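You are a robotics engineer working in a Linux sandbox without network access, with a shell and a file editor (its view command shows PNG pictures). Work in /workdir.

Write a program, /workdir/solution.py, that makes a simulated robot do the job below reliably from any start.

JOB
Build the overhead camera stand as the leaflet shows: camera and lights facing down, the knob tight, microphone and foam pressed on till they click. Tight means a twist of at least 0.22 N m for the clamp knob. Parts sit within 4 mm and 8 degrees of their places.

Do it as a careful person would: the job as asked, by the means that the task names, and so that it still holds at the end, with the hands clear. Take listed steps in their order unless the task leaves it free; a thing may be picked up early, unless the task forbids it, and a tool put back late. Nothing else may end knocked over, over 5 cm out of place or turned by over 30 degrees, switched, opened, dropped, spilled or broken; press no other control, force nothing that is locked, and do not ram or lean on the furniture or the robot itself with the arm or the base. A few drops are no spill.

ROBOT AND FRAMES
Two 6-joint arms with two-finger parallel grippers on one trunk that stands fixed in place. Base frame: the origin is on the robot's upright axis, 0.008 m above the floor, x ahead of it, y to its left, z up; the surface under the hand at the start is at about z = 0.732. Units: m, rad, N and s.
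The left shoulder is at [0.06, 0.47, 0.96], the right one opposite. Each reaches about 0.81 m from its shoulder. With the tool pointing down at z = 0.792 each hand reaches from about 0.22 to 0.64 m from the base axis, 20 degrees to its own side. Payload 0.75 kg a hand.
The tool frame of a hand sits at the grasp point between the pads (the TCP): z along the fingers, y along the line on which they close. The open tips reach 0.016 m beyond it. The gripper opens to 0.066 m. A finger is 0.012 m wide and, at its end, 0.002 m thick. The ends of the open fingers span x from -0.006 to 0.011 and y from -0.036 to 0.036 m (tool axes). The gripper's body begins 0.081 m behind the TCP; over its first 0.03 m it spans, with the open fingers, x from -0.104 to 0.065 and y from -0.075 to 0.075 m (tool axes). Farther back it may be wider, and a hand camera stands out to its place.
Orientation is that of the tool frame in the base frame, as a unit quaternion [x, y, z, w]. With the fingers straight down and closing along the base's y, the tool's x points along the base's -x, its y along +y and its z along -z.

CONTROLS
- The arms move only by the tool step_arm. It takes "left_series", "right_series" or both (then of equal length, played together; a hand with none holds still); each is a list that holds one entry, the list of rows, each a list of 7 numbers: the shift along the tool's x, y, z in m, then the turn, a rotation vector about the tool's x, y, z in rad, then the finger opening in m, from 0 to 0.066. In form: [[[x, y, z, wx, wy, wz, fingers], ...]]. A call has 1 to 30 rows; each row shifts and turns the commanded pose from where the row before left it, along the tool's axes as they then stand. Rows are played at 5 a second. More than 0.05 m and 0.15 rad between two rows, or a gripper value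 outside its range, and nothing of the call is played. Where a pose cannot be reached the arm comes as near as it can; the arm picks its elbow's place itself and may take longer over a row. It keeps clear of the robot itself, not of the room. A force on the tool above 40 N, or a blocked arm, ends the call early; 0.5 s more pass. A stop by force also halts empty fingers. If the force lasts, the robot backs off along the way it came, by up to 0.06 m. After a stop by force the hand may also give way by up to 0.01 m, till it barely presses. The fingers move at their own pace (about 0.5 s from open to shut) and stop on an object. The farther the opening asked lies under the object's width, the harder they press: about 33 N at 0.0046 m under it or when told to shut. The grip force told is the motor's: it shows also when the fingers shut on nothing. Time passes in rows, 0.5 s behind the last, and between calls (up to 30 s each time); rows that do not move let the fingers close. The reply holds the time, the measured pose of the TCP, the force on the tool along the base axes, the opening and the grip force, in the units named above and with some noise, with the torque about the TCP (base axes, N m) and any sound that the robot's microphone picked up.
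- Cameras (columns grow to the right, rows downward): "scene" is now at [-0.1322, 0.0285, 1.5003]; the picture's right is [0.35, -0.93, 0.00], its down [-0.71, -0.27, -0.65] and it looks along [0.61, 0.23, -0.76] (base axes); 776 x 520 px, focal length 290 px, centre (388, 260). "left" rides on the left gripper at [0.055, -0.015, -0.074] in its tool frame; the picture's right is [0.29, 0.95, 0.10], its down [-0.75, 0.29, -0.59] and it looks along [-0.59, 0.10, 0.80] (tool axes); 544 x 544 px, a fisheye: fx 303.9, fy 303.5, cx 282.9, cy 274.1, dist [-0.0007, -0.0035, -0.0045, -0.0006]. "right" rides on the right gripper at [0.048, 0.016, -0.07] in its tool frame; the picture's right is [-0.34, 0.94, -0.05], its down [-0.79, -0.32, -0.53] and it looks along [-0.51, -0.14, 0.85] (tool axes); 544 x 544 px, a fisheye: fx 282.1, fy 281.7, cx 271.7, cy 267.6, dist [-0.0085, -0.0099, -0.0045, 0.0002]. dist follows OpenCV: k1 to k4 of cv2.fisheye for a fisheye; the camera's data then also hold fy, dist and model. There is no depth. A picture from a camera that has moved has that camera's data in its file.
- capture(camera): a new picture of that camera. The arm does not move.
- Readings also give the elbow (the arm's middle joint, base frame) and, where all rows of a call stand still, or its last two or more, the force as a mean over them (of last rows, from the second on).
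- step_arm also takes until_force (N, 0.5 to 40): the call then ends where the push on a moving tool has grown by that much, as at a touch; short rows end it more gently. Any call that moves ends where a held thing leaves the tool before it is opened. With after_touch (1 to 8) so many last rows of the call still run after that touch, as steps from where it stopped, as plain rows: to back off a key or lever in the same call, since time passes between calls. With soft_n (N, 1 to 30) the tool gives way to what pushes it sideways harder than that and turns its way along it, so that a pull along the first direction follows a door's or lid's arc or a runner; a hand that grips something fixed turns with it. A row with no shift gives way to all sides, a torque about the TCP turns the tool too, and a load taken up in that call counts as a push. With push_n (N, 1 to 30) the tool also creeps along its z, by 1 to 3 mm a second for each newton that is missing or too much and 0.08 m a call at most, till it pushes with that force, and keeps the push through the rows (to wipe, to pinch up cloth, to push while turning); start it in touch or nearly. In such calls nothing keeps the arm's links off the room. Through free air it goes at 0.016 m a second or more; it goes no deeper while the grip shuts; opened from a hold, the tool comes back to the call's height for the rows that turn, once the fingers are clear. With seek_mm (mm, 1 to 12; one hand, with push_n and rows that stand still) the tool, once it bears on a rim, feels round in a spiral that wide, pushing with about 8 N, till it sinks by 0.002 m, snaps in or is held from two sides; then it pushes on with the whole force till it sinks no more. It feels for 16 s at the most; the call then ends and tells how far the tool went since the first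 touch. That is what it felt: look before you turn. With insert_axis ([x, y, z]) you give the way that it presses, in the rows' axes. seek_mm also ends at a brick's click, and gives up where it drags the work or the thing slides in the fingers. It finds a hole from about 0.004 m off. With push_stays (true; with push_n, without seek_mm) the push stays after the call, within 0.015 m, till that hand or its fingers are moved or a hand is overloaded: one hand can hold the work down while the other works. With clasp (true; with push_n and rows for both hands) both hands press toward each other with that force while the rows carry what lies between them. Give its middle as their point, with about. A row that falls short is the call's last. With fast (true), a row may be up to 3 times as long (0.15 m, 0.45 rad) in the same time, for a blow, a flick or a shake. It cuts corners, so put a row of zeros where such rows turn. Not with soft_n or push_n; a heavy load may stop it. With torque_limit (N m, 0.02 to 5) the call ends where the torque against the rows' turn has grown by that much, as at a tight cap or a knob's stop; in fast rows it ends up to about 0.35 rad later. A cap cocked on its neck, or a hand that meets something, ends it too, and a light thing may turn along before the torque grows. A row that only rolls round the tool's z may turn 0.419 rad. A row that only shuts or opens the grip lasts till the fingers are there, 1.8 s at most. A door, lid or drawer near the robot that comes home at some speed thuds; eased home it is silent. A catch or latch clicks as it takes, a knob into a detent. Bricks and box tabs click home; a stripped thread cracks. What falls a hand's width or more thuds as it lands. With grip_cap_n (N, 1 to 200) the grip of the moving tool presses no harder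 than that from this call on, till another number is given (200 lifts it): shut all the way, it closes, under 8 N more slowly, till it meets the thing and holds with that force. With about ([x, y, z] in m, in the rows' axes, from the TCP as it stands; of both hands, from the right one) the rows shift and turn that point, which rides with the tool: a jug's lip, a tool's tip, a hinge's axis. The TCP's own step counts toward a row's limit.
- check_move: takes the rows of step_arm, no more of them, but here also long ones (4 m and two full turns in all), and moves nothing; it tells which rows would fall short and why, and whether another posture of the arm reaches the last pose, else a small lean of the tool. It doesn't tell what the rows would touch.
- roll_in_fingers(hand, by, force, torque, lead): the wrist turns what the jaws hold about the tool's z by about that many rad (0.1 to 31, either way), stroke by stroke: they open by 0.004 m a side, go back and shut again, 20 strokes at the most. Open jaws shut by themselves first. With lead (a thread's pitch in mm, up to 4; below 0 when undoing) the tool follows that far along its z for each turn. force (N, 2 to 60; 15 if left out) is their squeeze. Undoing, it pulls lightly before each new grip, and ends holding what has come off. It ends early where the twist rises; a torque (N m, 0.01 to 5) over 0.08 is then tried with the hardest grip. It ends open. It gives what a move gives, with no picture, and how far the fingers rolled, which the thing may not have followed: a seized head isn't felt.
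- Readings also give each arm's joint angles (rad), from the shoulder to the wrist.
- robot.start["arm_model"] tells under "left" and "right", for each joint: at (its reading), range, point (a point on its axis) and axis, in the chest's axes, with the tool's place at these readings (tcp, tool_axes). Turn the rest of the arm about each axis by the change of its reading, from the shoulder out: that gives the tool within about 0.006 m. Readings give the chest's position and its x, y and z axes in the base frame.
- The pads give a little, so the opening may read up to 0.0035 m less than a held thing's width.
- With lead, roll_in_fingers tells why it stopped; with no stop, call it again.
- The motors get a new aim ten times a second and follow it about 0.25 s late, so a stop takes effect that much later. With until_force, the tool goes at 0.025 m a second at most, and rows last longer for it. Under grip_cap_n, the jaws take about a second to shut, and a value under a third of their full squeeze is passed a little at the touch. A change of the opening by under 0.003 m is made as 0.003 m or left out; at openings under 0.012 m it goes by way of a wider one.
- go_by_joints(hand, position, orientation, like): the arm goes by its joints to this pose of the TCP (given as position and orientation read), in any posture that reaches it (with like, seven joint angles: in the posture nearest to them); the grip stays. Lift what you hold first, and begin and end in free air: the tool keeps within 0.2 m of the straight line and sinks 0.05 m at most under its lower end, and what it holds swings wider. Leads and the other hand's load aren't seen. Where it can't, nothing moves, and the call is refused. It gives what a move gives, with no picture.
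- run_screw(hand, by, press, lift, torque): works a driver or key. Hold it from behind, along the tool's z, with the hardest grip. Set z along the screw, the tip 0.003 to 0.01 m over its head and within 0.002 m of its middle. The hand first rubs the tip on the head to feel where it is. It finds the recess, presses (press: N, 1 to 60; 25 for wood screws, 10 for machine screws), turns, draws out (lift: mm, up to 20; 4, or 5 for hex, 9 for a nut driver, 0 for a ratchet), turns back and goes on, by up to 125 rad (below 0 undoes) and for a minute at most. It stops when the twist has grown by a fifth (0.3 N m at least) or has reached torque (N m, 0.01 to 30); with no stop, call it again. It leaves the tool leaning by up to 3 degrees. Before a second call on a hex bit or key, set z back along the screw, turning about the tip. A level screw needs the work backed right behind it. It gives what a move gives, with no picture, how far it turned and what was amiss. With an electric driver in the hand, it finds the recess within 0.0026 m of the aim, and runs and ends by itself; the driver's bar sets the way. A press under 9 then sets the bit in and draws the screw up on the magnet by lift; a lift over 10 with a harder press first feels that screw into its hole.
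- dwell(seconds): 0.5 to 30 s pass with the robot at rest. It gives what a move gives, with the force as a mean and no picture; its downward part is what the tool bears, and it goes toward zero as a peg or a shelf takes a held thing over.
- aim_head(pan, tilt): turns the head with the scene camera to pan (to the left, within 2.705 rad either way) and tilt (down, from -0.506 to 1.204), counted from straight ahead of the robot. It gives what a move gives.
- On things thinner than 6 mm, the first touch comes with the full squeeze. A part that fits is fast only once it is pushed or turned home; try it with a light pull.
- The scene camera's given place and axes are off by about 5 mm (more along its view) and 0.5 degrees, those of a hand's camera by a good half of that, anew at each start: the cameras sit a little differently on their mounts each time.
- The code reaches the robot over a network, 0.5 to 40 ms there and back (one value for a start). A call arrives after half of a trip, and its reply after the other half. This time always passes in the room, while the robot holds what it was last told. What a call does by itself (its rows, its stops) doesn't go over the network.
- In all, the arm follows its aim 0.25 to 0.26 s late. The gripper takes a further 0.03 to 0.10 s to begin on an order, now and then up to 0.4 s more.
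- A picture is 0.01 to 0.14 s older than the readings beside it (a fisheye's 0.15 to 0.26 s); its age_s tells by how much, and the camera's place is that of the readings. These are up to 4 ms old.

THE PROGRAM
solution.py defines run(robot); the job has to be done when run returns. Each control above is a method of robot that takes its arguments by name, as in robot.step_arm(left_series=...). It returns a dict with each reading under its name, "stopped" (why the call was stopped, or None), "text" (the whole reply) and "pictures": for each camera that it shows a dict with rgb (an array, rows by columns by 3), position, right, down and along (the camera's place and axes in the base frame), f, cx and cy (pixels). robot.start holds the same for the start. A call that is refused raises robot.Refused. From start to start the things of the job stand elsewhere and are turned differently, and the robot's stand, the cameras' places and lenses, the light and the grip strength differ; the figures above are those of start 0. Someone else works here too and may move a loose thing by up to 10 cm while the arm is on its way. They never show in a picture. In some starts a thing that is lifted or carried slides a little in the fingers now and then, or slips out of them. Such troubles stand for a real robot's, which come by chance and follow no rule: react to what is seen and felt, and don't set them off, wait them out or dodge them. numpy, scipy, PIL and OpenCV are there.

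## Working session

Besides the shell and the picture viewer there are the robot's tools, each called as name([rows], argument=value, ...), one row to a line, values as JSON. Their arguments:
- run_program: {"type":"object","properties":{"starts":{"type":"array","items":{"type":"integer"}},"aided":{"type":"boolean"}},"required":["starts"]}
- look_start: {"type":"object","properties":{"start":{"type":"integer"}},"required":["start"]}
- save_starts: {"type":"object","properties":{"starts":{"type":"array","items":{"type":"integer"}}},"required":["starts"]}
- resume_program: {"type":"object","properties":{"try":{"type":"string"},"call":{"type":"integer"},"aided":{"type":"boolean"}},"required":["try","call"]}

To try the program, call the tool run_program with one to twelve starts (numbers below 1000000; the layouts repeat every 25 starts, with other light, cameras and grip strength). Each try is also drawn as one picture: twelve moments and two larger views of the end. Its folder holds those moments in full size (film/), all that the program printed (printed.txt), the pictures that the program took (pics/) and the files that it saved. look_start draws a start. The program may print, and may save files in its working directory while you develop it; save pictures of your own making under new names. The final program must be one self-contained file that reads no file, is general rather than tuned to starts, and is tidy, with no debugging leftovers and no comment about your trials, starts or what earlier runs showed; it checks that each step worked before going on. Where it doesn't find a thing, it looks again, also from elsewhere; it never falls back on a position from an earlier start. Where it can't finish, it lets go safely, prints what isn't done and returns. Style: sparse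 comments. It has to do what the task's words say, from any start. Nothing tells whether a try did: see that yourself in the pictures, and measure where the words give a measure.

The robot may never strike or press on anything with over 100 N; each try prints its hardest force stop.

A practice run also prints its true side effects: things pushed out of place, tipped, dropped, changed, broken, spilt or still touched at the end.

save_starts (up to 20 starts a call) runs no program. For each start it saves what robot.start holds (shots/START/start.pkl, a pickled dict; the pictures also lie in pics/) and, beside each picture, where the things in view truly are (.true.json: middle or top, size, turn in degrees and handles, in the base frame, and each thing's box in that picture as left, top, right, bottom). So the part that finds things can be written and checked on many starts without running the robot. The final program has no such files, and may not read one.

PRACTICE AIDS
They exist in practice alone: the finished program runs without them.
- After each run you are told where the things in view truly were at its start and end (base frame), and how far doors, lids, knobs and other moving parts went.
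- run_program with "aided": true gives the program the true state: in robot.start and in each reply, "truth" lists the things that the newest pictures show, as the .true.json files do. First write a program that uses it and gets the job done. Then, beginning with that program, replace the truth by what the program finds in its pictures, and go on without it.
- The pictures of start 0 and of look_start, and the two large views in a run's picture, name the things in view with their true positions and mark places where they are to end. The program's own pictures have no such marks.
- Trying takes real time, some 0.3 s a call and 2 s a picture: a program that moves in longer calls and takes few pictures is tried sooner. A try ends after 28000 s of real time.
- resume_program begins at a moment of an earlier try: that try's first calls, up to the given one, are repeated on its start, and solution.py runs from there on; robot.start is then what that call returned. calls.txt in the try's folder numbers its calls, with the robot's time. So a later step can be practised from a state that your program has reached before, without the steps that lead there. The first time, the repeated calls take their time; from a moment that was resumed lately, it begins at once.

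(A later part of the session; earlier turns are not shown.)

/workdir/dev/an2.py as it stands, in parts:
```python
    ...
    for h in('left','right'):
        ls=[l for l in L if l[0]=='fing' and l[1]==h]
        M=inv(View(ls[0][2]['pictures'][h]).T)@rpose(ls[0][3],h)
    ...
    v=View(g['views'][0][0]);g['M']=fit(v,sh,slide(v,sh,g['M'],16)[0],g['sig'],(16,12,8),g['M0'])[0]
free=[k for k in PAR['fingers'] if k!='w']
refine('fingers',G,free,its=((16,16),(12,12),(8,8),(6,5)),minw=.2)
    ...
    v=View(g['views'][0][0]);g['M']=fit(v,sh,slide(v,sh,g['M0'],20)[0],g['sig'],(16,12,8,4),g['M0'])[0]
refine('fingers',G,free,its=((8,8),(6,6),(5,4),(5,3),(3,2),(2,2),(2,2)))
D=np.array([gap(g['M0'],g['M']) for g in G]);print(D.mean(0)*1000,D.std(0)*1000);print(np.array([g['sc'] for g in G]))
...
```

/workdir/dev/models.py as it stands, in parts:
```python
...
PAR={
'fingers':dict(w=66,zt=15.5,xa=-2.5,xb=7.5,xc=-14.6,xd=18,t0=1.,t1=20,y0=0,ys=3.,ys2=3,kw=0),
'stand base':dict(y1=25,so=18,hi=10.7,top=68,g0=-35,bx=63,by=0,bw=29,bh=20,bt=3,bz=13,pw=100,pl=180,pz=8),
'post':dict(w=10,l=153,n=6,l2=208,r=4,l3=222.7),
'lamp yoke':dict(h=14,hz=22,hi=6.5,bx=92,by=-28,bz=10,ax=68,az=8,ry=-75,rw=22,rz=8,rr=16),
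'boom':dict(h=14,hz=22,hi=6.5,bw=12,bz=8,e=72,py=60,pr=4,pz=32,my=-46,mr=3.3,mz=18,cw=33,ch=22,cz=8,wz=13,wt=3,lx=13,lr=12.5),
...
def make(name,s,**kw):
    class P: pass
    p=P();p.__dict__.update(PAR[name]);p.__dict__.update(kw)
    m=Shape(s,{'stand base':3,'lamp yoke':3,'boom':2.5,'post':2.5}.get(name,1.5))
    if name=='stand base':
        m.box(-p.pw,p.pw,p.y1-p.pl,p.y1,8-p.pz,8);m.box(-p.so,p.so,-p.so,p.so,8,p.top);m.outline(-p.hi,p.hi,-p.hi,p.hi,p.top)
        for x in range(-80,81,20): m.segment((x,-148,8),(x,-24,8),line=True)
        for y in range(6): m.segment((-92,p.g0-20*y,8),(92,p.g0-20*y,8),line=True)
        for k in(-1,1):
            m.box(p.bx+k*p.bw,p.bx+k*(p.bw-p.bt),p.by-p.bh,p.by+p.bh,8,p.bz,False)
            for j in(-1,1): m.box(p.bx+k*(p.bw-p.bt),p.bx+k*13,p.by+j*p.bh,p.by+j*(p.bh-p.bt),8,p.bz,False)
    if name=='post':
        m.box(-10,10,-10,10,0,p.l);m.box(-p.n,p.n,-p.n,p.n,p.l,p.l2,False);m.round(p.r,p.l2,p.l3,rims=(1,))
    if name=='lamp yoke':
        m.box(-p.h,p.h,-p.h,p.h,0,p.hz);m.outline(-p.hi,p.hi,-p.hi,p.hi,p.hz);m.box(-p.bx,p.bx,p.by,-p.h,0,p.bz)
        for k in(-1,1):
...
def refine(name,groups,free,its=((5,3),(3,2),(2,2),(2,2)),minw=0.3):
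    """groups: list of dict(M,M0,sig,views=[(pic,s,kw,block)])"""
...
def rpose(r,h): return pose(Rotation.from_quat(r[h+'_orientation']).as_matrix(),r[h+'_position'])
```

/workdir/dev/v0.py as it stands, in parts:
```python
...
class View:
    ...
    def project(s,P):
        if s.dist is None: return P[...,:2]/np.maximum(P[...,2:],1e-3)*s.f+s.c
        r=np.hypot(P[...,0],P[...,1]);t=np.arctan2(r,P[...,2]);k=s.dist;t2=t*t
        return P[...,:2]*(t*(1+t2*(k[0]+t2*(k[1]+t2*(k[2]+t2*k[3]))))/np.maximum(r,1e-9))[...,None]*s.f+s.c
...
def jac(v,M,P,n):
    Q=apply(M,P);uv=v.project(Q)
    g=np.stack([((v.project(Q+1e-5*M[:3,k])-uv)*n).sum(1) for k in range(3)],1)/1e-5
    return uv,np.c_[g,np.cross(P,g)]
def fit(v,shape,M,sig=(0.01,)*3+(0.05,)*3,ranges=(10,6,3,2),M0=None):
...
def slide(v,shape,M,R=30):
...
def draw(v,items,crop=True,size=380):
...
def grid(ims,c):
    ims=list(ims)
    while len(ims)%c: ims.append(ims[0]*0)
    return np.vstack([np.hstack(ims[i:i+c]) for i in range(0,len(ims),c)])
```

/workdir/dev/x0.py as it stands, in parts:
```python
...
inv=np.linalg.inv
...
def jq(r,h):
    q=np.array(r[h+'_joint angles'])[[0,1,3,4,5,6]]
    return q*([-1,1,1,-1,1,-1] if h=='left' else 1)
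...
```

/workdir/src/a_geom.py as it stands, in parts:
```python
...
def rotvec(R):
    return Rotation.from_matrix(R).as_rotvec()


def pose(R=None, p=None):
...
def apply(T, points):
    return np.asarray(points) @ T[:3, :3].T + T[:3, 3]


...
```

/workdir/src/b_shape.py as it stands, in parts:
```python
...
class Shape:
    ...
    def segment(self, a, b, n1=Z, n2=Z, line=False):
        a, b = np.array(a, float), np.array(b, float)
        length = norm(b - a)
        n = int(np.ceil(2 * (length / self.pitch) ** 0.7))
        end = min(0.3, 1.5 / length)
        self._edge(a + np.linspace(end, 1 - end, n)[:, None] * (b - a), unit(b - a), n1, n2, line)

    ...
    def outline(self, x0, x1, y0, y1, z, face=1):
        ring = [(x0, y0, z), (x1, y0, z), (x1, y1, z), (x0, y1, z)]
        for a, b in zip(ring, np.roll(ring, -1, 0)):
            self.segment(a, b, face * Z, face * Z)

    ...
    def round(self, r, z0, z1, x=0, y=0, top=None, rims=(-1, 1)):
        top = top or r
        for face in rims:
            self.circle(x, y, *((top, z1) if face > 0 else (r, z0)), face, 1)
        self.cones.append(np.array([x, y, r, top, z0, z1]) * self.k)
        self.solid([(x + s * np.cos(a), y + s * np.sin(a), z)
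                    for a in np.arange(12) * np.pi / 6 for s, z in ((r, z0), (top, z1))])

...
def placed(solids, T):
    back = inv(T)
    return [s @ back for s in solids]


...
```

```bash
cd /workdir/dev; rm ../tmp/par.pkl; sed -i "s/if l\[0\]=='fing' and l\[1\]==h\]/if l[0]=='fing' and l[1]==h][:3]/; s/if k!='w'\]/if k not in('w','kw')]/" an2.py; sed -i "s/xa=-2.5,xb=7.5,xc=-14.6,xd=18,t0=1.,t1=20,y0=0/xa=-1,xb=9.5,xc=-14.6,xd=18,t0=.2,t1=20,y0=-0.7/; s/zt=15.5/zt=14.5/" models.py; sed -i "s/^refine('fingers',G,free,its=((16.*//; s/(8,8),(6,6),(5,4),//" an2.py; python3 an2.py | tail -5
cat > an4.py <<'E'
from models import *
import json
def handeye(pics,r,h):
    M0=inv(View(pics[0][0]).T)@rpose(r,h);sh=make('fingers',1);v=View(pics[0][0])
    M=fit(v,sh,slide(v,sh,M0,20)[0],[.0025]*3+[.005]*3,(16,12,8,4,3,2,2),M0)[0]
    return M0,M
out=pickle.load(open('/workdir/tmp/fit0.pkl','rb'));HE={}
for st in range(25):
    s=pickle.load(open(f'/workdir/shots/{st}/start.pkl','rb'))
    for h in('left','right'): HE[st,h]=handeye([(s['pictures'][h],66)],s,h)
pickle.dump(HE,open('/workdir/tmp/he.pkl','wb'))
fs=make('fingers',1)
for n in list(PAR)[1:]:
    G=[dict(M=o['M'],M0=o['M'],sig=[.02]*3+[.1]*3,o=o,views=[(o['p'],o['s'],{},placed(fs.solids,HE[o['st'],o['cam']][1]))]) for o in out if o['name']==n and o['cam']!='scene' and o['sc']>.44]
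    refine(n,G,[k for k in PAR[n] if k not in('l3',) or n!='post'],its=((6,6),(5,4),(4,3),(3,2),(2,2),(2,2)),minw=.45)
    for g in G: g['o']['M']=g['M'];g['o']['sc']=g['sc']
pickle.dump(out,open('/workdir/tmp/fit1.pkl','wb'))
ims=[]
for n in list(PAR)[1:]:
    for o in sorted([o for o in out if o['name']==n and o['cam']!='scene' and o['sc']>.5],key=lambda o:-o['n']/norm(apply(o['M'],make(n,1).middle))**2)[:2 if len(ims)<8 or n in('camera','microphone','spare battery') else 1]:
        ims.append(draw(View(o['p']),[(make(n,o['s']),o['M'])],size=380))
cv2.imwrite('/workdir/tmp/a.png',grid(ims,5))
E
time python3 an4.py
```

```text
fingers score 0.80 zt=15.98(0.36) xa=-1.47(0.33) xb=8.57(0.32) xc=-17.65(0.37) xd=17.23(0.32) t0=1.44(0.10) t1=22.75(0.21) y0=-0.11(0.05) ys=4.78(0.08) ys2=4.31(0.08)
[-0.009 -0.844  0.003  0.843 -0.001 -0.238] [2.541 2.054 2.435 2.093 2.001 2.17 ]
[0.864 0.837 0.854 0.826 0.85  0.82  0.838 0.799 0.886 0.76  0.793 0.745 0.763 0.743 0.863 0.835 0.876 0.74  0.805 0.819 0.864 0.802 0.865 0.738 0.856 0.789 0.865 0.752 0.818 0.75  0.808 0.753 0.848
 0.725 0.772 0.804 0.842 0.717 0.735 0.755 0.783 0.761 0.881 0.741 0.821 0.779 0.83  0.746 0.782 0.716 0.801 0.673 0.843 0.657 0.833 0.744]
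[-0.016 -0.794  0.007] [2.515 2.054 2.422] [5.838 5.903 7.133]
stand base score 0.77 y1=26.96(0.18) so=18.40(0.05) hi=10.78(0.11) top=68.02(0.18) g0=-32.40(0.12) bx=62.08(0.11) by=0.05(0.13) bw=28.17(0.11) bh=19.61(0.08) bt=1.99(0.11) bz=14.07(0.17) pw=99.68(0.10) pl=179.22(0.20) pz=9.17(0.18)
post score 0.74 w=10.00(1.83) l=150.39(0.33) n=6.01(0.04) l2=207.05(0.18) r=3.71(0.09)
lamp yoke score 0.84 h=13.96(0.04) hz=21.36(0.15) hi=6.16(0.06) bx=91.98(0.08) by=-27.95(0.08) bz=7.09(0.12) ax=67.95(0.08) az=7.13(0.11) ry=-74.85(0.10) rw=21.91(0.04) rz=6.65(0.10) rr=15.44(0.06)
boom score 0.80 h=13.91(0.05) hz=21.38(0.13) hi=6.08(0.06) bw=11.95(0.04) bz=7.37(0.10) e=69.38(0.32) py=55.62(0.23) pr=3.30(0.07) pz=30.21(0.23) my=-47.77(0.14) mr=3.23(0.08) mz=16.29(0.18) cw=32.74(0.08) ch=23.64(0.05) cz=6.34(0.18) wz=13.26(0.13) wt=2.67(0.06) lx=12.29(0.12) lr=12.45(0.07)
spacer block score 0.89 hi=6.15(0.05) z=13.50(0.21)
washer score 0.96 hi=4.26(0.05) z=0.03(0.15)
counterweight score 0.88 hi=4.48(0.05) z=18.86(0.32)
clamp knob score 0.91 hi=4.15(0.06) z=8.05(0.18)
puck light score 0.86 z=9.24(0.10) lr=14.82(0.09) b=5.08(0.04) top=26.62(0.08) rt=19.74(0.07) zt=25.32(0.82)
spare battery score 0.85 h=15.91(0.07) z=16.88(0.25) lx=10.32(0.09) ly=4.75(0.07)
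camera score 0.80 h=19.86(0.07) z0=8.11(0.14) x0=-25.34(0.11) x1=15.59(0.12) y=16.23(0.07) bx=21.87(0.14) by=9.07(0.12) br=3.13(0.07)
microphone score 0.78 l=26.28(0.20) r=5.93(0.09) l2=39.85(0.32) l3=37.89(0.43)
foam windshield score 0.76 z=17.26(0.48) rt=8.91(0.08) top=23.32(0.52)
real	0m21.500s
user	0m20.610s
sys	0m0.779s
```

View /workdir/tmp/a.png

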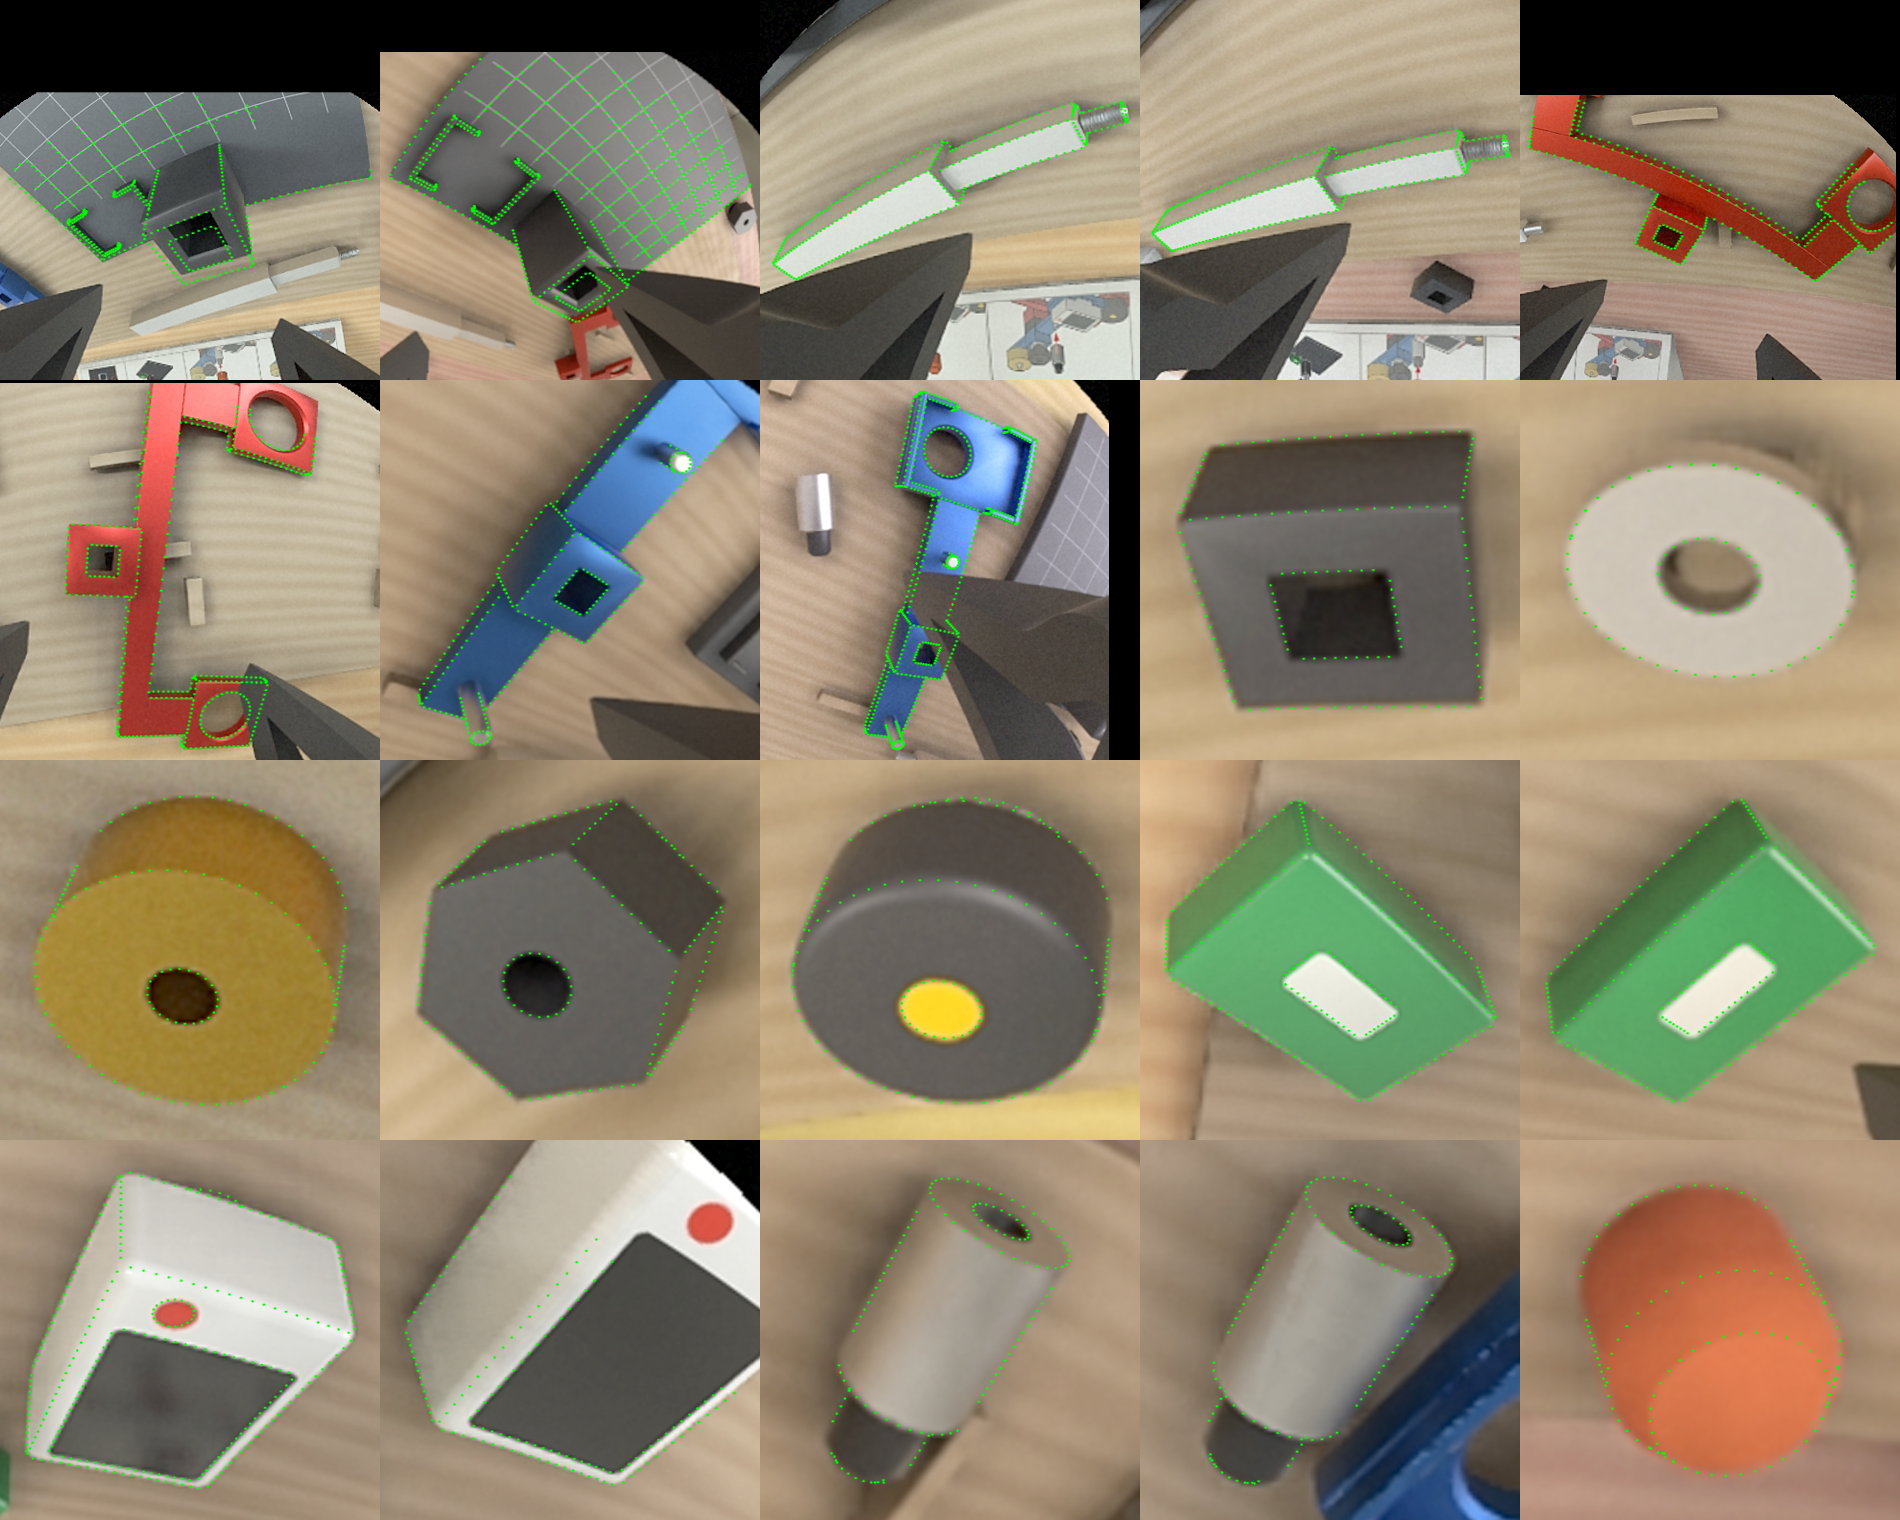

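```bash
cd /workdir/dev; cat > an5.py <<'E'
from models import *
import json,x0
HE=pickle.load(open('/workdir/tmp/he.pkl','rb'));fs=make('fingers',1)
out=pickle.load(open('/workdir/tmp/fit1.pkl','rb'))
n='stand base';PAR[n].update(y1=30.01,g0=-29.51,by=3.01,so=17.01,hi=10.31,pz=8.01,pl=180.01,pw=100.01)
G=[dict(M=o['M']@pose(p=[0,-.003,0]),M0=o['M'],sig=[.02]*3+[.1]*3,views=[(o['p'],o['s'],{},placed(fs.solids,HE[o['st'],o['cam']][1]))]) for o in out if o['name']==n and o['cam']!='scene' and o['sc']>.6]
refine(n,G,list(PAR[n]),its=((5,4),(4,3),(3,2),(2,2),(2,2)),minw=.45)
res=[]
for st,s in((4,.783/.8),(11,.795/.8),(13,.793/.8)):
    L,_=pickle.load(open(f'/workdir/runs/007_start{st}/log.pkl','rb'))
    t=json.load(open(f'/workdir/shots/{st}/pics/000_scene.true.json'))['things'][0];m=make(n,s)
    R=rot(Z*np.radians(t['yaw']));B=pose(R,t['centre']-R@m.middle)
    for i,l in enumerate(L):
        if l[0]=='fing': continue
        h=l[1];v=View(l[2]['pictures'][h]);T=v.T
        if h!='scene':
            v.block=placed(fs.solids,HE[st,h][1]);T=v.T@HE[st,h][0]@inv(HE[st,h][1])
        c=sorted([slide(v,m,inv(T)@B@pose(rot(Z*a)),40) for a in(-.08,-.04,0,.04,.08)],key=lambda a:-a[1])
        M,sc,d=max((fit(v,m,M,[.02]*3+[.1]*3,(10,8,5,3,2,2)) for M,_ in c[:3]),key=lambda a:a[1])
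        res.append(dict(st=st,h=h,tag=l[0],M=M,sc=sc,H=d['H'],B=B,camT=v.T,read=l[3],s=s,i=i))
        if l[0]=='kin' and sc>.7 and norm(M[:3,3])<.3: G.append(dict(M=M,M0=M,sig=[.02]*3+[.1]*3,views=[(v.p,s,{},v.block)]))
    print(np.array([r['sc'] for r in res if r['st']==st]).round(2))
refine(n,G,list(PAR[n]),its=((4,3),(3,2),(2,2)),minw=.45)
pickle.dump(res,open('/workdir/tmp/kin.pkl','wb'))
for r in res:
    if r['st']==11 and r['h']!='scene' and r['i']<30 or r['st']==11 and r['h']=='left' and r['tag']!='kin':
        Tr=r['camT']@HE[r['st'],r['h']][0];Tt=r['B']@inv(r['M'])@HE[r['st'],r['h']][1]
        print(r['tag'],x0.jq(r['read'],r['h']).round(2),((Tt-Tr)[:3,3]*1000).round(1),np.degrees(rotvec(Tt[:3,:3]@Tr[:3,:3].T)).round(1),np.degrees(gap(Tr,Tt)[3:]).round(1))
E
time python3 an5.py
```

```text
stand base score 0.75 y1=28.77(0.19) so=17.62(0.07) hi=10.13(0.10) top=67.03(0.19) g0=-30.71(0.13) bx=61.91(0.11) by=1.21(0.14) bw=28.43(0.11) bh=19.69(0.08) bt=2.51(0.11) bz=14.24(0.19) pw=99.59(0.10) pl=179.28(0.20) pz=9.20(0.18)
[0.68 0.75 0.65 0.71 0.65 0.76 0.72 0.68 0.7  0.72 0.74 0.81 0.85 0.74 0.74 0.69 0.72 0.67 0.74 0.61 0.74 0.66 0.69 0.86 0.75 0.73 0.68 0.74 0.73 0.78 0.69 0.68 0.69 0.69 0.69 0.69 0.69 0.69 0.68
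 0.69 0.7  0.69 0.69 0.69 0.73 0.68 0.68 0.65 0.73 0.72 0.62 0.73 0.72 0.69 0.7  0.68 0.68 0.7  0.65 0.64 0.55 0.63 0.71 0.71 0.56 0.63 0.72 0.65 0.68 0.66 0.68 0.71 0.5  0.7  0.69 0.69 0.68 0.69
 0.7  0.69 0.7  0.69 0.69 0.69 0.69 0.69 0.68]
[0.68 0.72 0.67 0.7  0.64 0.78 0.74 0.69 0.75 0.71 0.72 0.89 0.88 0.82 0.67 0.65 0.72 0.67 0.74 0.67 0.73 0.89 0.75 0.73 0.73 0.69 0.71 0.72 0.74 0.69 0.71 0.69 0.69 0.7  0.69 0.69 0.7  0.69 0.7
 0.69 0.7  0.7  0.7  0.7  0.68 0.58 0.64 0.64 0.66 0.69 0.64 0.67 0.67 0.67 0.68 0.65 0.66 0.63 0.74 0.64 0.82 0.72 0.64 0.56 0.67 0.61 0.68 0.7  0.52 0.63 0.69 0.63 0.59 0.65 0.69 0.68 0.68 0.68
 0.68 0.67 0.69 0.68 0.68 0.67 0.69 0.69 0.69]
[0.67 0.7  0.65 0.7  0.63 0.77 0.72 0.65 0.69 0.71 0.83 0.85 0.75 0.66 0.59 0.71 0.71 0.62 0.7  0.64 0.72 0.87 0.74 0.74 0.7  0.72 0.7  0.75 0.68 0.7  0.58 0.69 0.7  0.7  0.7  0.7  0.69 0.7  0.7
 0.7  0.7  0.7  0.7  0.7  0.71 0.59 0.61 0.65 0.62 0.68 0.69 0.64 0.69 0.7  0.68 0.68 0.67 0.66 0.65 0.67 0.63 0.82 0.76 0.61 0.58 0.6  0.77 0.63 0.72 0.72 0.7  0.53 0.6  0.71 0.71 0.7  0.7  0.69
 0.7  0.7  0.72 0.71 0.7  0.7  0.7  0.7  0.71]
stand base score 0.80 y1=28.10(0.12) so=18.29(0.04) hi=10.09(0.07) top=65.20(0.14) g0=-31.43(0.08) bx=61.94(0.08) by=0.37(0.09) bw=28.69(0.08) bh=19.83(0.07) bt=2.82(0.08) bz=14.81(0.13) pw=99.63(0.05) pl=179.18(0.12) pz=9.20(0.16)
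kin [-0.45  0.1   2.21 -0.98  0.5   1.22] [-5.8 -3.1 -7.1] [ 1.4 -0.6 -1. ] [-0.5  0.9  1.4]
kin [-0.67  0.14  1.89 -0.34  0.97  0.32] [-2.8 -0.3 -6.6] [ 1.9 -1.4 -0.3] [-2.2  0.6  0.7]
kin [-1.07  0.5   1.    0.    1.56  0.68] [ 0.6 -1.5 -6.4] [ 1.2 -2.1  0.5] [-1.9  1.6 -0.3]
kin [-0.52  0.77  0.69 -0.22  1.69  1.2 ] [-0.7 -0.7 -5.9] [ 2.1 -0.8  0.7] [-0.6  2.1 -0.8]
kin [-1.1   0.35  1.47  0.08  1.45  0.44] [ 1.2 -0.6 -6.9] [ 1.  -2.4 -0.1] [-2.4  0.9 -0.2]
kin [-0.91  0.62  0.77 -0.    1.48  0.47] [ 1.8 -2.9 -4.9] [ 1.9 -1.4  0.7] [-1.8  1.6 -0.1]
kin [-0.73 -0.22  2.11 -0.4   0.82  0.99] [-2.5 -0.8 -7.9] [ 1.6 -1.3 -0.2] [-1.1  1.5  1.1]
kin [-1.2   0.57  1.03  0.34  1.16 -0.74] [-0.4 -2.9 -4.3] [ 1.1 -2.4  0.4] [-2.1 -1.5  0.7]
kin [-0.79 -0.13  2.   -0.48  0.71  0.48] [-3.4 -1.7 -7.9] [ 1.7 -1.5 -0.2] [-1.6  0.7  1.3]
kin [-1.06 -0.03  2.08  0.25  0.64 -0.42] [-0.9 -2.4 -4.9] [ 1.1 -1.9 -0.6] [-1.6 -0.5  1.5]
kin [-0.63  0.21  1.48 -0.09  1.32  0.11] [-0.2  0.3 -5.1] [ 2.  -1.3  0.3] [-2.3  0.4  0. ]
kin [-1.09  0.52  1.29 -0.1   1.21  0.03] [ 0.7 -0.4 -7. ] [ 1.2 -2.1 -0.1] [-2.4  0.1  0.4]
kin [-0.7   0.57  1.35 -0.27  1.01 -0.22] [-1.1  0.3 -6.6] [ 1.9 -1.1 -0.3] [-2.1 -0.2  0.6]
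kin [-0.69  0.41  1.35 -0.1   1.32  1.02] [-0.1 -0.2 -5.5] [ 1.8 -1.2  0.1] [-1.   1.9 -0. ]
kin [-0.78 -0.15  1.9   0.06  1.23 -0.06] [-2.4 -4.8 -3.8] [ 2.6 -2.2  0.3] [-3.4  0.1  0.3]
kin [-0.63  0.5   1.53 -0.73  0.75 -0.22] [-3.2 -1.2 -8. ] [ 1.9 -0.6 -0.5] [-1.9 -0.1  0.9]
kin [-0.74  0.26  1.93 -0.18  0.76  0.2 ] [-2.5 -1.4 -5.5] [ 1.9 -1.6 -0.5] [-2.3  0.4  1. ]
kin [-1.19  0.47  1.2   0.22  1.35  0.29] [ 0.8 -1.7 -4.1] [ 0.9 -2.3  0.2] [-2.3  0.8  0.2]
kin [-0.82 -0.37  2.33 -0.07  0.67  0.79] [-1.8 -2.  -6.4] [ 1.3 -1.5 -0.4] [-1.1  1.1  1.3]
kin [-0.95  0.17  2.02 -0.27  0.52 -1.81] [-2.2 -0.5 -6.6] [ 1.4 -1.3 -0.8] [ 0.1 -1.4  1.5]
kin [-1.03  0.31  1.81 -0.18  0.66 -1.26] [-1.2 -0.6 -6.4] [ 1.4 -1.6 -0.7] [-0.8 -1.6  1.3]
kin [-1.11  0.48  1.1   0.14  1.18 -2.81] [ 3.6 -0.6 -4.1] [ 1.2 -1.   0.5] [ 1.2 -1.1  0.2]
kin [-0.98  0.13  1.9  -0.19  0.53 -2.54] [-2.6 -1.8 -7.1] [ 1.5 -1.3 -0.6] [ 0.9 -1.2  1.5]
kin [-1.07  0.13  1.95  0.05  0.46 -2.49] [-2.2 -2.3 -4.9] [ 1.3 -1.4 -0.6] [ 0.6 -1.1  1.6]
kin [-0.92  0.16  1.67 -0.06  1.04  0.49] [ 0.  -0.6 -6.5] [ 1.3 -1.7 -0.1] [-1.8  0.9  0.7]
back [-0.94  0.5   1.48 -0.    0.87  0.01] [-0.6 -0.8 -6. ] [ 1.2 -1.8 -0.4] [-1.9 -0.   1. ]
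('back', 0, 1) [-0.94  0.5   1.47 -0.    0.87  0.01] [-0.6 -0.7 -6. ] [ 1.2 -1.8 -0.4] [-1.9 -0.1  1. ]
('back', 0, -1) [-0.94  0.5   1.47  0.    0.88  0.01] [-0.6 -0.6 -6.2] [ 1.4 -1.7 -0.3] [-2.   0.1  1. ]
('back', 1, 1) [-0.94  0.52  1.47  0.    0.87  0.01] [-0.5 -0.7 -6.1] [ 1.2 -1.8 -0.4] [-2. -0.  1.]
('back', 1, -1) [-0.94  0.5   1.47  0.    0.87  0.01] [-0.5 -0.7 -5.7] [ 1.2 -1.8 -0.4] [-2.  -0.1  1. ]
('back', 2, 1) [-0.94  0.5   1.48 -0.    0.87  0.01] [-1.  -0.3 -6.6] [ 1.3 -1.8 -0.4] [-2.  0.  1.]
('back', 2, -1) [-0.94  0.5   1.47 -0.    0.87  0.01] [-0.5 -0.9 -5.9] [ 1.1 -1.8 -0.4] [-1.9 -0.2  1. ]
('back', 3, 1) [-0.94  0.5   1.47  0.    0.88  0.01] [-0.2 -0.6 -5.9] [ 1.3 -1.9 -0.4] [-2.  -0.1  1. ]
('back', 3, -1) [-0.94  0.5   1.47 -0.    0.88  0.01] [-0.6 -0.7 -6. ] [ 1.2 -1.7 -0.3] [-1.9 -0.1  0.9]
('back', 4, 1) [-0.94  0.5   1.47 -0.    0.87  0.01] [-0.6 -0.5 -6.1] [ 1.4 -1.7 -0.4] [-2.   0.1  1. ]
('back', 4, -1) [-0.94  0.5   1.47  0.    0.87  0.01] [-0.7 -1.  -6.1] [ 1.2 -1.8 -0.3] [-2.  -0.1  1. ]
('back', 5, 1) [-0.94  0.5   1.47 -0.    0.87  0.02] [-0.6 -0.7 -6.1] [ 1.2 -1.8 -0.4] [-2.  -0.   1.1]
('back', 5, -1) [-0.94  0.5   1.47 -0.    0.87  0.  ] [-0.5 -0.8 -5.8] [ 1.2 -1.8 -0.4] [-1.9 -0.1  1. ]
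real	0m46.867s
user	0m46.688s
sys	0m0.978s
```

```bash
cd /workdir/dev; cat > an6.py <<'E'
from models import *
res=pickle.load(open('/workdir/tmp/kin.pkl','rb'))
ims=[]
for st in (4,11,13):
    L,_=pickle.load(open(f'/workdir/runs/007_start{st}/log.pkl','rb'))
    rs=[]
    for r in res:
        if r['st']!=st or r['tag']!='kin': continue
        v=View(L[r['i']][2]['pictures'][r['h']]);c=apply(r['M'],[0,0,.05]);u=v.project(c)
        if 60<u[1]<230 and abs(u[0]-272)<150 or abs(u[0]-272)<40 and u[1]<450: rs.append((norm(c),v,r))
    for d,v,r in sorted(rs,key=lambda a:a[0])[:4:2]:
        m=make('stand base',r['s']);m.edges=m.edges[(abs(m.edges[:,:2])<.04).all(1)]
        ims.append(draw(v,[(m,r['M'])],size=520))
cv2.imwrite('/workdir/tmp/a.png',grid(ims,3))
E
python3 an6.py
```

```text
(no output)
```

View /workdir/tmp/a.png

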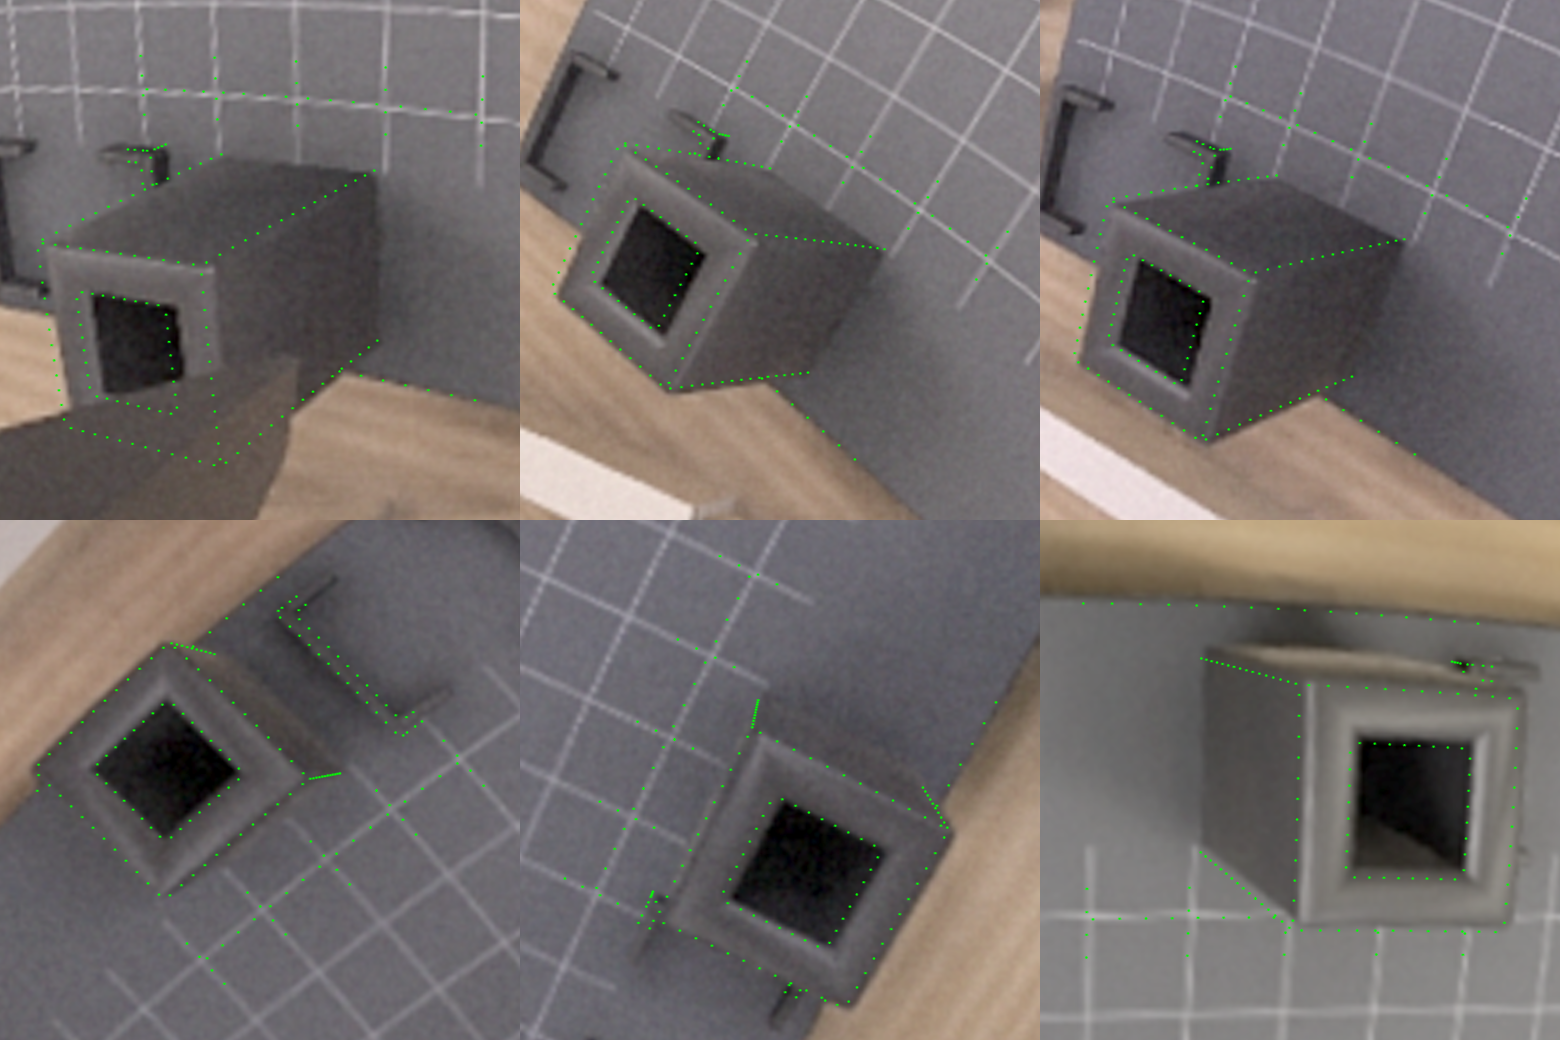

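```bash
cd /workdir/dev; sed -i "s/m.outline(-p.hi,p.hi,-p.hi,p.hi,p.top)/m.outline(-p.hi,p.hi,-p.hi,p.hi,p.top)/" models.py; cat > an7.py <<'E'
from models import *
res=pickle.load(open('/workdir/tmp/kin.pkl','rb'));HE=pickle.load(open('/workdir/tmp/he.pkl','rb'));fs=make('fingers',1)
ims=[]
for st in (4,11,13):
    L,_=pickle.load(open(f'/workdir/runs/007_start{st}/log.pkl','rb'))
    for h in('left','right'):
        rs=[r for r in res if r['st']==st and r['h']==h and r['tag']=='kin'];m=make('stand base',rs[0]['s'])
        vs=[View(L[r['i']][2]['pictures'][h]) for r in rs];x=np.zeros(5);f0,c0,d0=vs[0].f,vs[0].c,vs[0].dist
        def setv(v,x): v.f=f0+x[:2];v.c=c0+x[2:4];v.dist=d0+[x[4]/300,0,0,0]
        for it in range(5):
            A=np.eye(5)*1e-3;B=np.zeros(5);sc=[];rr=[]
            for v,r in zip(vs,rs):
                setv(v,x);v.block=placed(fs.solids,HE[st,h][1])
                r['M'],s_,d=fit(v,m,r['M'],[.02]*3+[.1]*3,(4,3,2));sc.append(s_)
                uv,J=jac(v,r['M'],d['e'][:,:3],d['n']);e=((d['uv']-uv)*d['n']).sum(1);Jp=[];rr.append(np.sqrt((d['w']*e*e).sum()/d['w'].sum()))
                for k in range(5):
                    setv(v,x+np.eye(5)[k]*.01);Jp.append(((v.project(apply(r['M'],d['e'][:,:3]))-uv)*d['n']).sum(1)/.01)
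                J=np.c_[J,np.array(Jp).T];H=J.T@(J*d['w'][:,None]);b=J.T@(d['w']*e);K=np.linalg.inv(H[:6,:6])
                A+=H[6:,6:]-H[6:,:6]@K@H[:6,6:];B+=b[6:]-H[6:,:6]@K@b[:6]
            x+=np.linalg.solve(A,B)
            if it in(0,4): print(st,h,np.mean(sc).round(3),np.mean(rr).round(3),x,np.sqrt(np.diag(np.linalg.inv(A))))
pickle.dump(res,open('/workdir/tmp/kin2.pkl','wb'))
E
time python3 an7.py
```

```text
4 left 0.742 0.265 [-2.297 -3.475  0.808 -3.141  0.286] [0.563 0.66  0.423 0.872 0.257]
4 left 0.747 0.261 [-3.559 -5.592  1.344 -4.88   0.635] [0.561 0.649 0.43  0.848 0.26 ]
4 right 0.693 0.272 [-0.925 -1.629 -0.97  -3.411 -0.198] [0.572 0.658 0.665 1.065 0.283]
4 right 0.695 0.27 [-1.691 -3.237 -2.905 -5.322  0.081] [0.573 0.653 0.674 1.035 0.286]
11 left 0.753 0.254 [-1.971 -2.76   2.333 -3.999 -0.165] [0.565 0.643 0.596 0.948 0.233]
11 left 0.742 0.253 [-3.081 -4.421  3.94  -5.859 -0.056] [0.567 0.638 0.6   0.919 0.236]
11 right 0.677 0.279 [-1.481 -2.494 -0.715 -4.589 -0.113] [0.549 0.645 0.558 0.967 0.264]
11 right 0.68 0.276 [-2.381 -4.401 -2.123 -7.789  0.094] [0.55  0.636 0.572 0.925 0.268]
13 left 0.724 0.269 [-2.867 -4.042  2.489 -4.917 -0.213] [0.532 0.617 0.534 0.88  0.239]
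13 left 0.664 0.282 [-3.648 -5.214  4.477 -6.019 -0.179] [0.547 0.624 0.533 0.867 0.242]
13 right 0.688 0.275 [-0.471 -1.087 -0.693 -1.489 -0.149] [0.558 0.636 0.744 0.911 0.242]
13 right 0.69 0.272 [-1.004 -2.421 -1.875 -1.987  0.134] [0.555 0.629 0.735 0.884 0.242]
real	0m14.066s
user	0m13.820s
sys	0m0.236s
```

```bash
cd /workdir/dev; python3 - <<'E'
s=open('models.py').read()
s=s.replace("pw=100,pl=180,pz=8)","pw=100,pl=180,pz=8,gx0=-80,gx1=80,g1=-131,hz=65,gz=8)")
s=s.replace("for x in range(-80,81,20): m.segment((x,-148,8),(x,-24,8),line=True)","for x in np.linspace(p.gx0,p.gx1,9): m.segment((x,-144,p.gz),(x,-20,p.gz),line=True)")
s=s.replace("for y in range(6): m.segment((-92,p.g0-20*y,8),(92,p.g0-20*y,8),line=True)","for y in np.linspace(p.g0,p.g1,6): m.segment((-92,y,p.gz),(92,y,p.gz),line=True)")
s=s.replace("m.outline(-p.hi,p.hi,-p.hi,p.hi,p.top)","m.outline(-p.hi,p.hi,-p.hi,p.hi,p.hz);m.solids[1]=m.solids[1]+[0,0,0,.003]*(m.solids[1][:,2:3]>.9)")
open('models.py','w').write(s)
E
cat > an8.py <<'E'
from models import *
res=pickle.load(open('/workdir/tmp/kin.pkl','rb'));HE=pickle.load(open('/workdir/tmp/he.pkl','rb'));fs=make('fingers',1)
G=[];n='stand base';PAR[n].update(top=66.5,hz=66,so=18)
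for st in (4,11,13):
    L,_=pickle.load(open(f'/workdir/runs/007_start{st}/log.pkl','rb'))
    for r in res:
        if r['st']==st and r['h']!='scene': G.append(dict(r=r,M=r['M'],M0=r['M'],sig=[.02]*3+[.1]*3,views=[(L[r['i']][2]['pictures'][r['h']],r['s'],{},placed(fs.solids,HE[st,r['h']][1]))]))
refine(n,[g for g in G if g['r']['tag']=='kin' and norm(g['M'][:3,3])<.33],[k for k in PAR[n] if k!='gz'],its=((5,4),(5,3),(4,3),(3,2),(3,2),(2,2)),minw=.45)
for g in G:
    p,s,_,b=g['views'][0];v=View(p);v.block=b;r=g['r'];r['M'],r['sc'],d=fit(v,make(n,s),g['M'],g['sig'],(5,3,2,2));r['H']=d['H']
pickle.dump(res,open('/workdir/tmp/kin.pkl','wb'))
E
time python3 an8.py; python3 an7.py; python3 an6.py
```

```text
stand base score 0.83 y1=28.99(0.15) so=19.52(0.08) hi=10.50(0.06) top=66.00(0.23) g0=-33.56(0.14) bx=65.23(0.25) by=-0.08(0.08) bw=29.48(0.12) bh=20.37(0.09) bt=1.01(0.06) bz=13.80(0.09) pw=104.55(0.39) pl=188.26(0.71) pz=9.71(0.16) gx0=-83.80(0.32) gx1=84.25(0.32) g1=-138.42(0.52) hz=64.84(0.23)
4 left 0.794 0.237 [-1.231 -1.742  0.438 -1.918 -0.129] [0.542 0.627 0.387 0.843 0.24 ]
4 left 0.796 0.234 [-1.837 -2.552  0.622 -2.694 -0.179] [0.538 0.62  0.384 0.827 0.241]
4 right 0.734 0.256 [-0.542 -0.717  0.296 -1.602 -0.251] [0.553 0.63  0.631 1.032 0.267]
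4 right 0.734 0.256 [-0.881 -1.145  0.512 -2.611 -0.467] [0.551 0.627 0.628 1.016 0.27 ]
11 left 0.807 0.221 [-0.963 -1.228  0.743 -1.617 -0.17 ] [0.544 0.608 0.563 0.902 0.209]
11 left 0.807 0.22 [-1.339 -1.701  0.979 -2.188 -0.226] [0.541 0.603 0.558 0.885 0.21 ]
11 right 0.715 0.262 [-1.521 -1.954  0.441 -3.322 -0.202] [0.533 0.619 0.537 0.935 0.249]
11 right 0.717 0.26 [-2.047 -2.659  0.906 -4.911 -0.357] [0.531 0.612 0.536 0.905 0.253]
13 left 0.783 0.231 [-1.894 -2.354  0.776 -2.15  -0.177] [0.504 0.577 0.487 0.841 0.213]
13 left 0.786 0.228 [-2.668 -3.362  1.096 -2.997 -0.206] [0.497 0.567 0.481 0.815 0.213]
13 right 0.721 0.261 [-0.734 -0.987  0.311 -2.743 -0.552] [0.539 0.611 0.717 0.896 0.231]
13 right 0.723 0.259 [-0.998 -1.353  0.838 -4.204 -0.946] [0.533 0.603 0.703 0.866 0.234]
real	0m18.367s
user	0m17.636s
sys	0m0.644s
```

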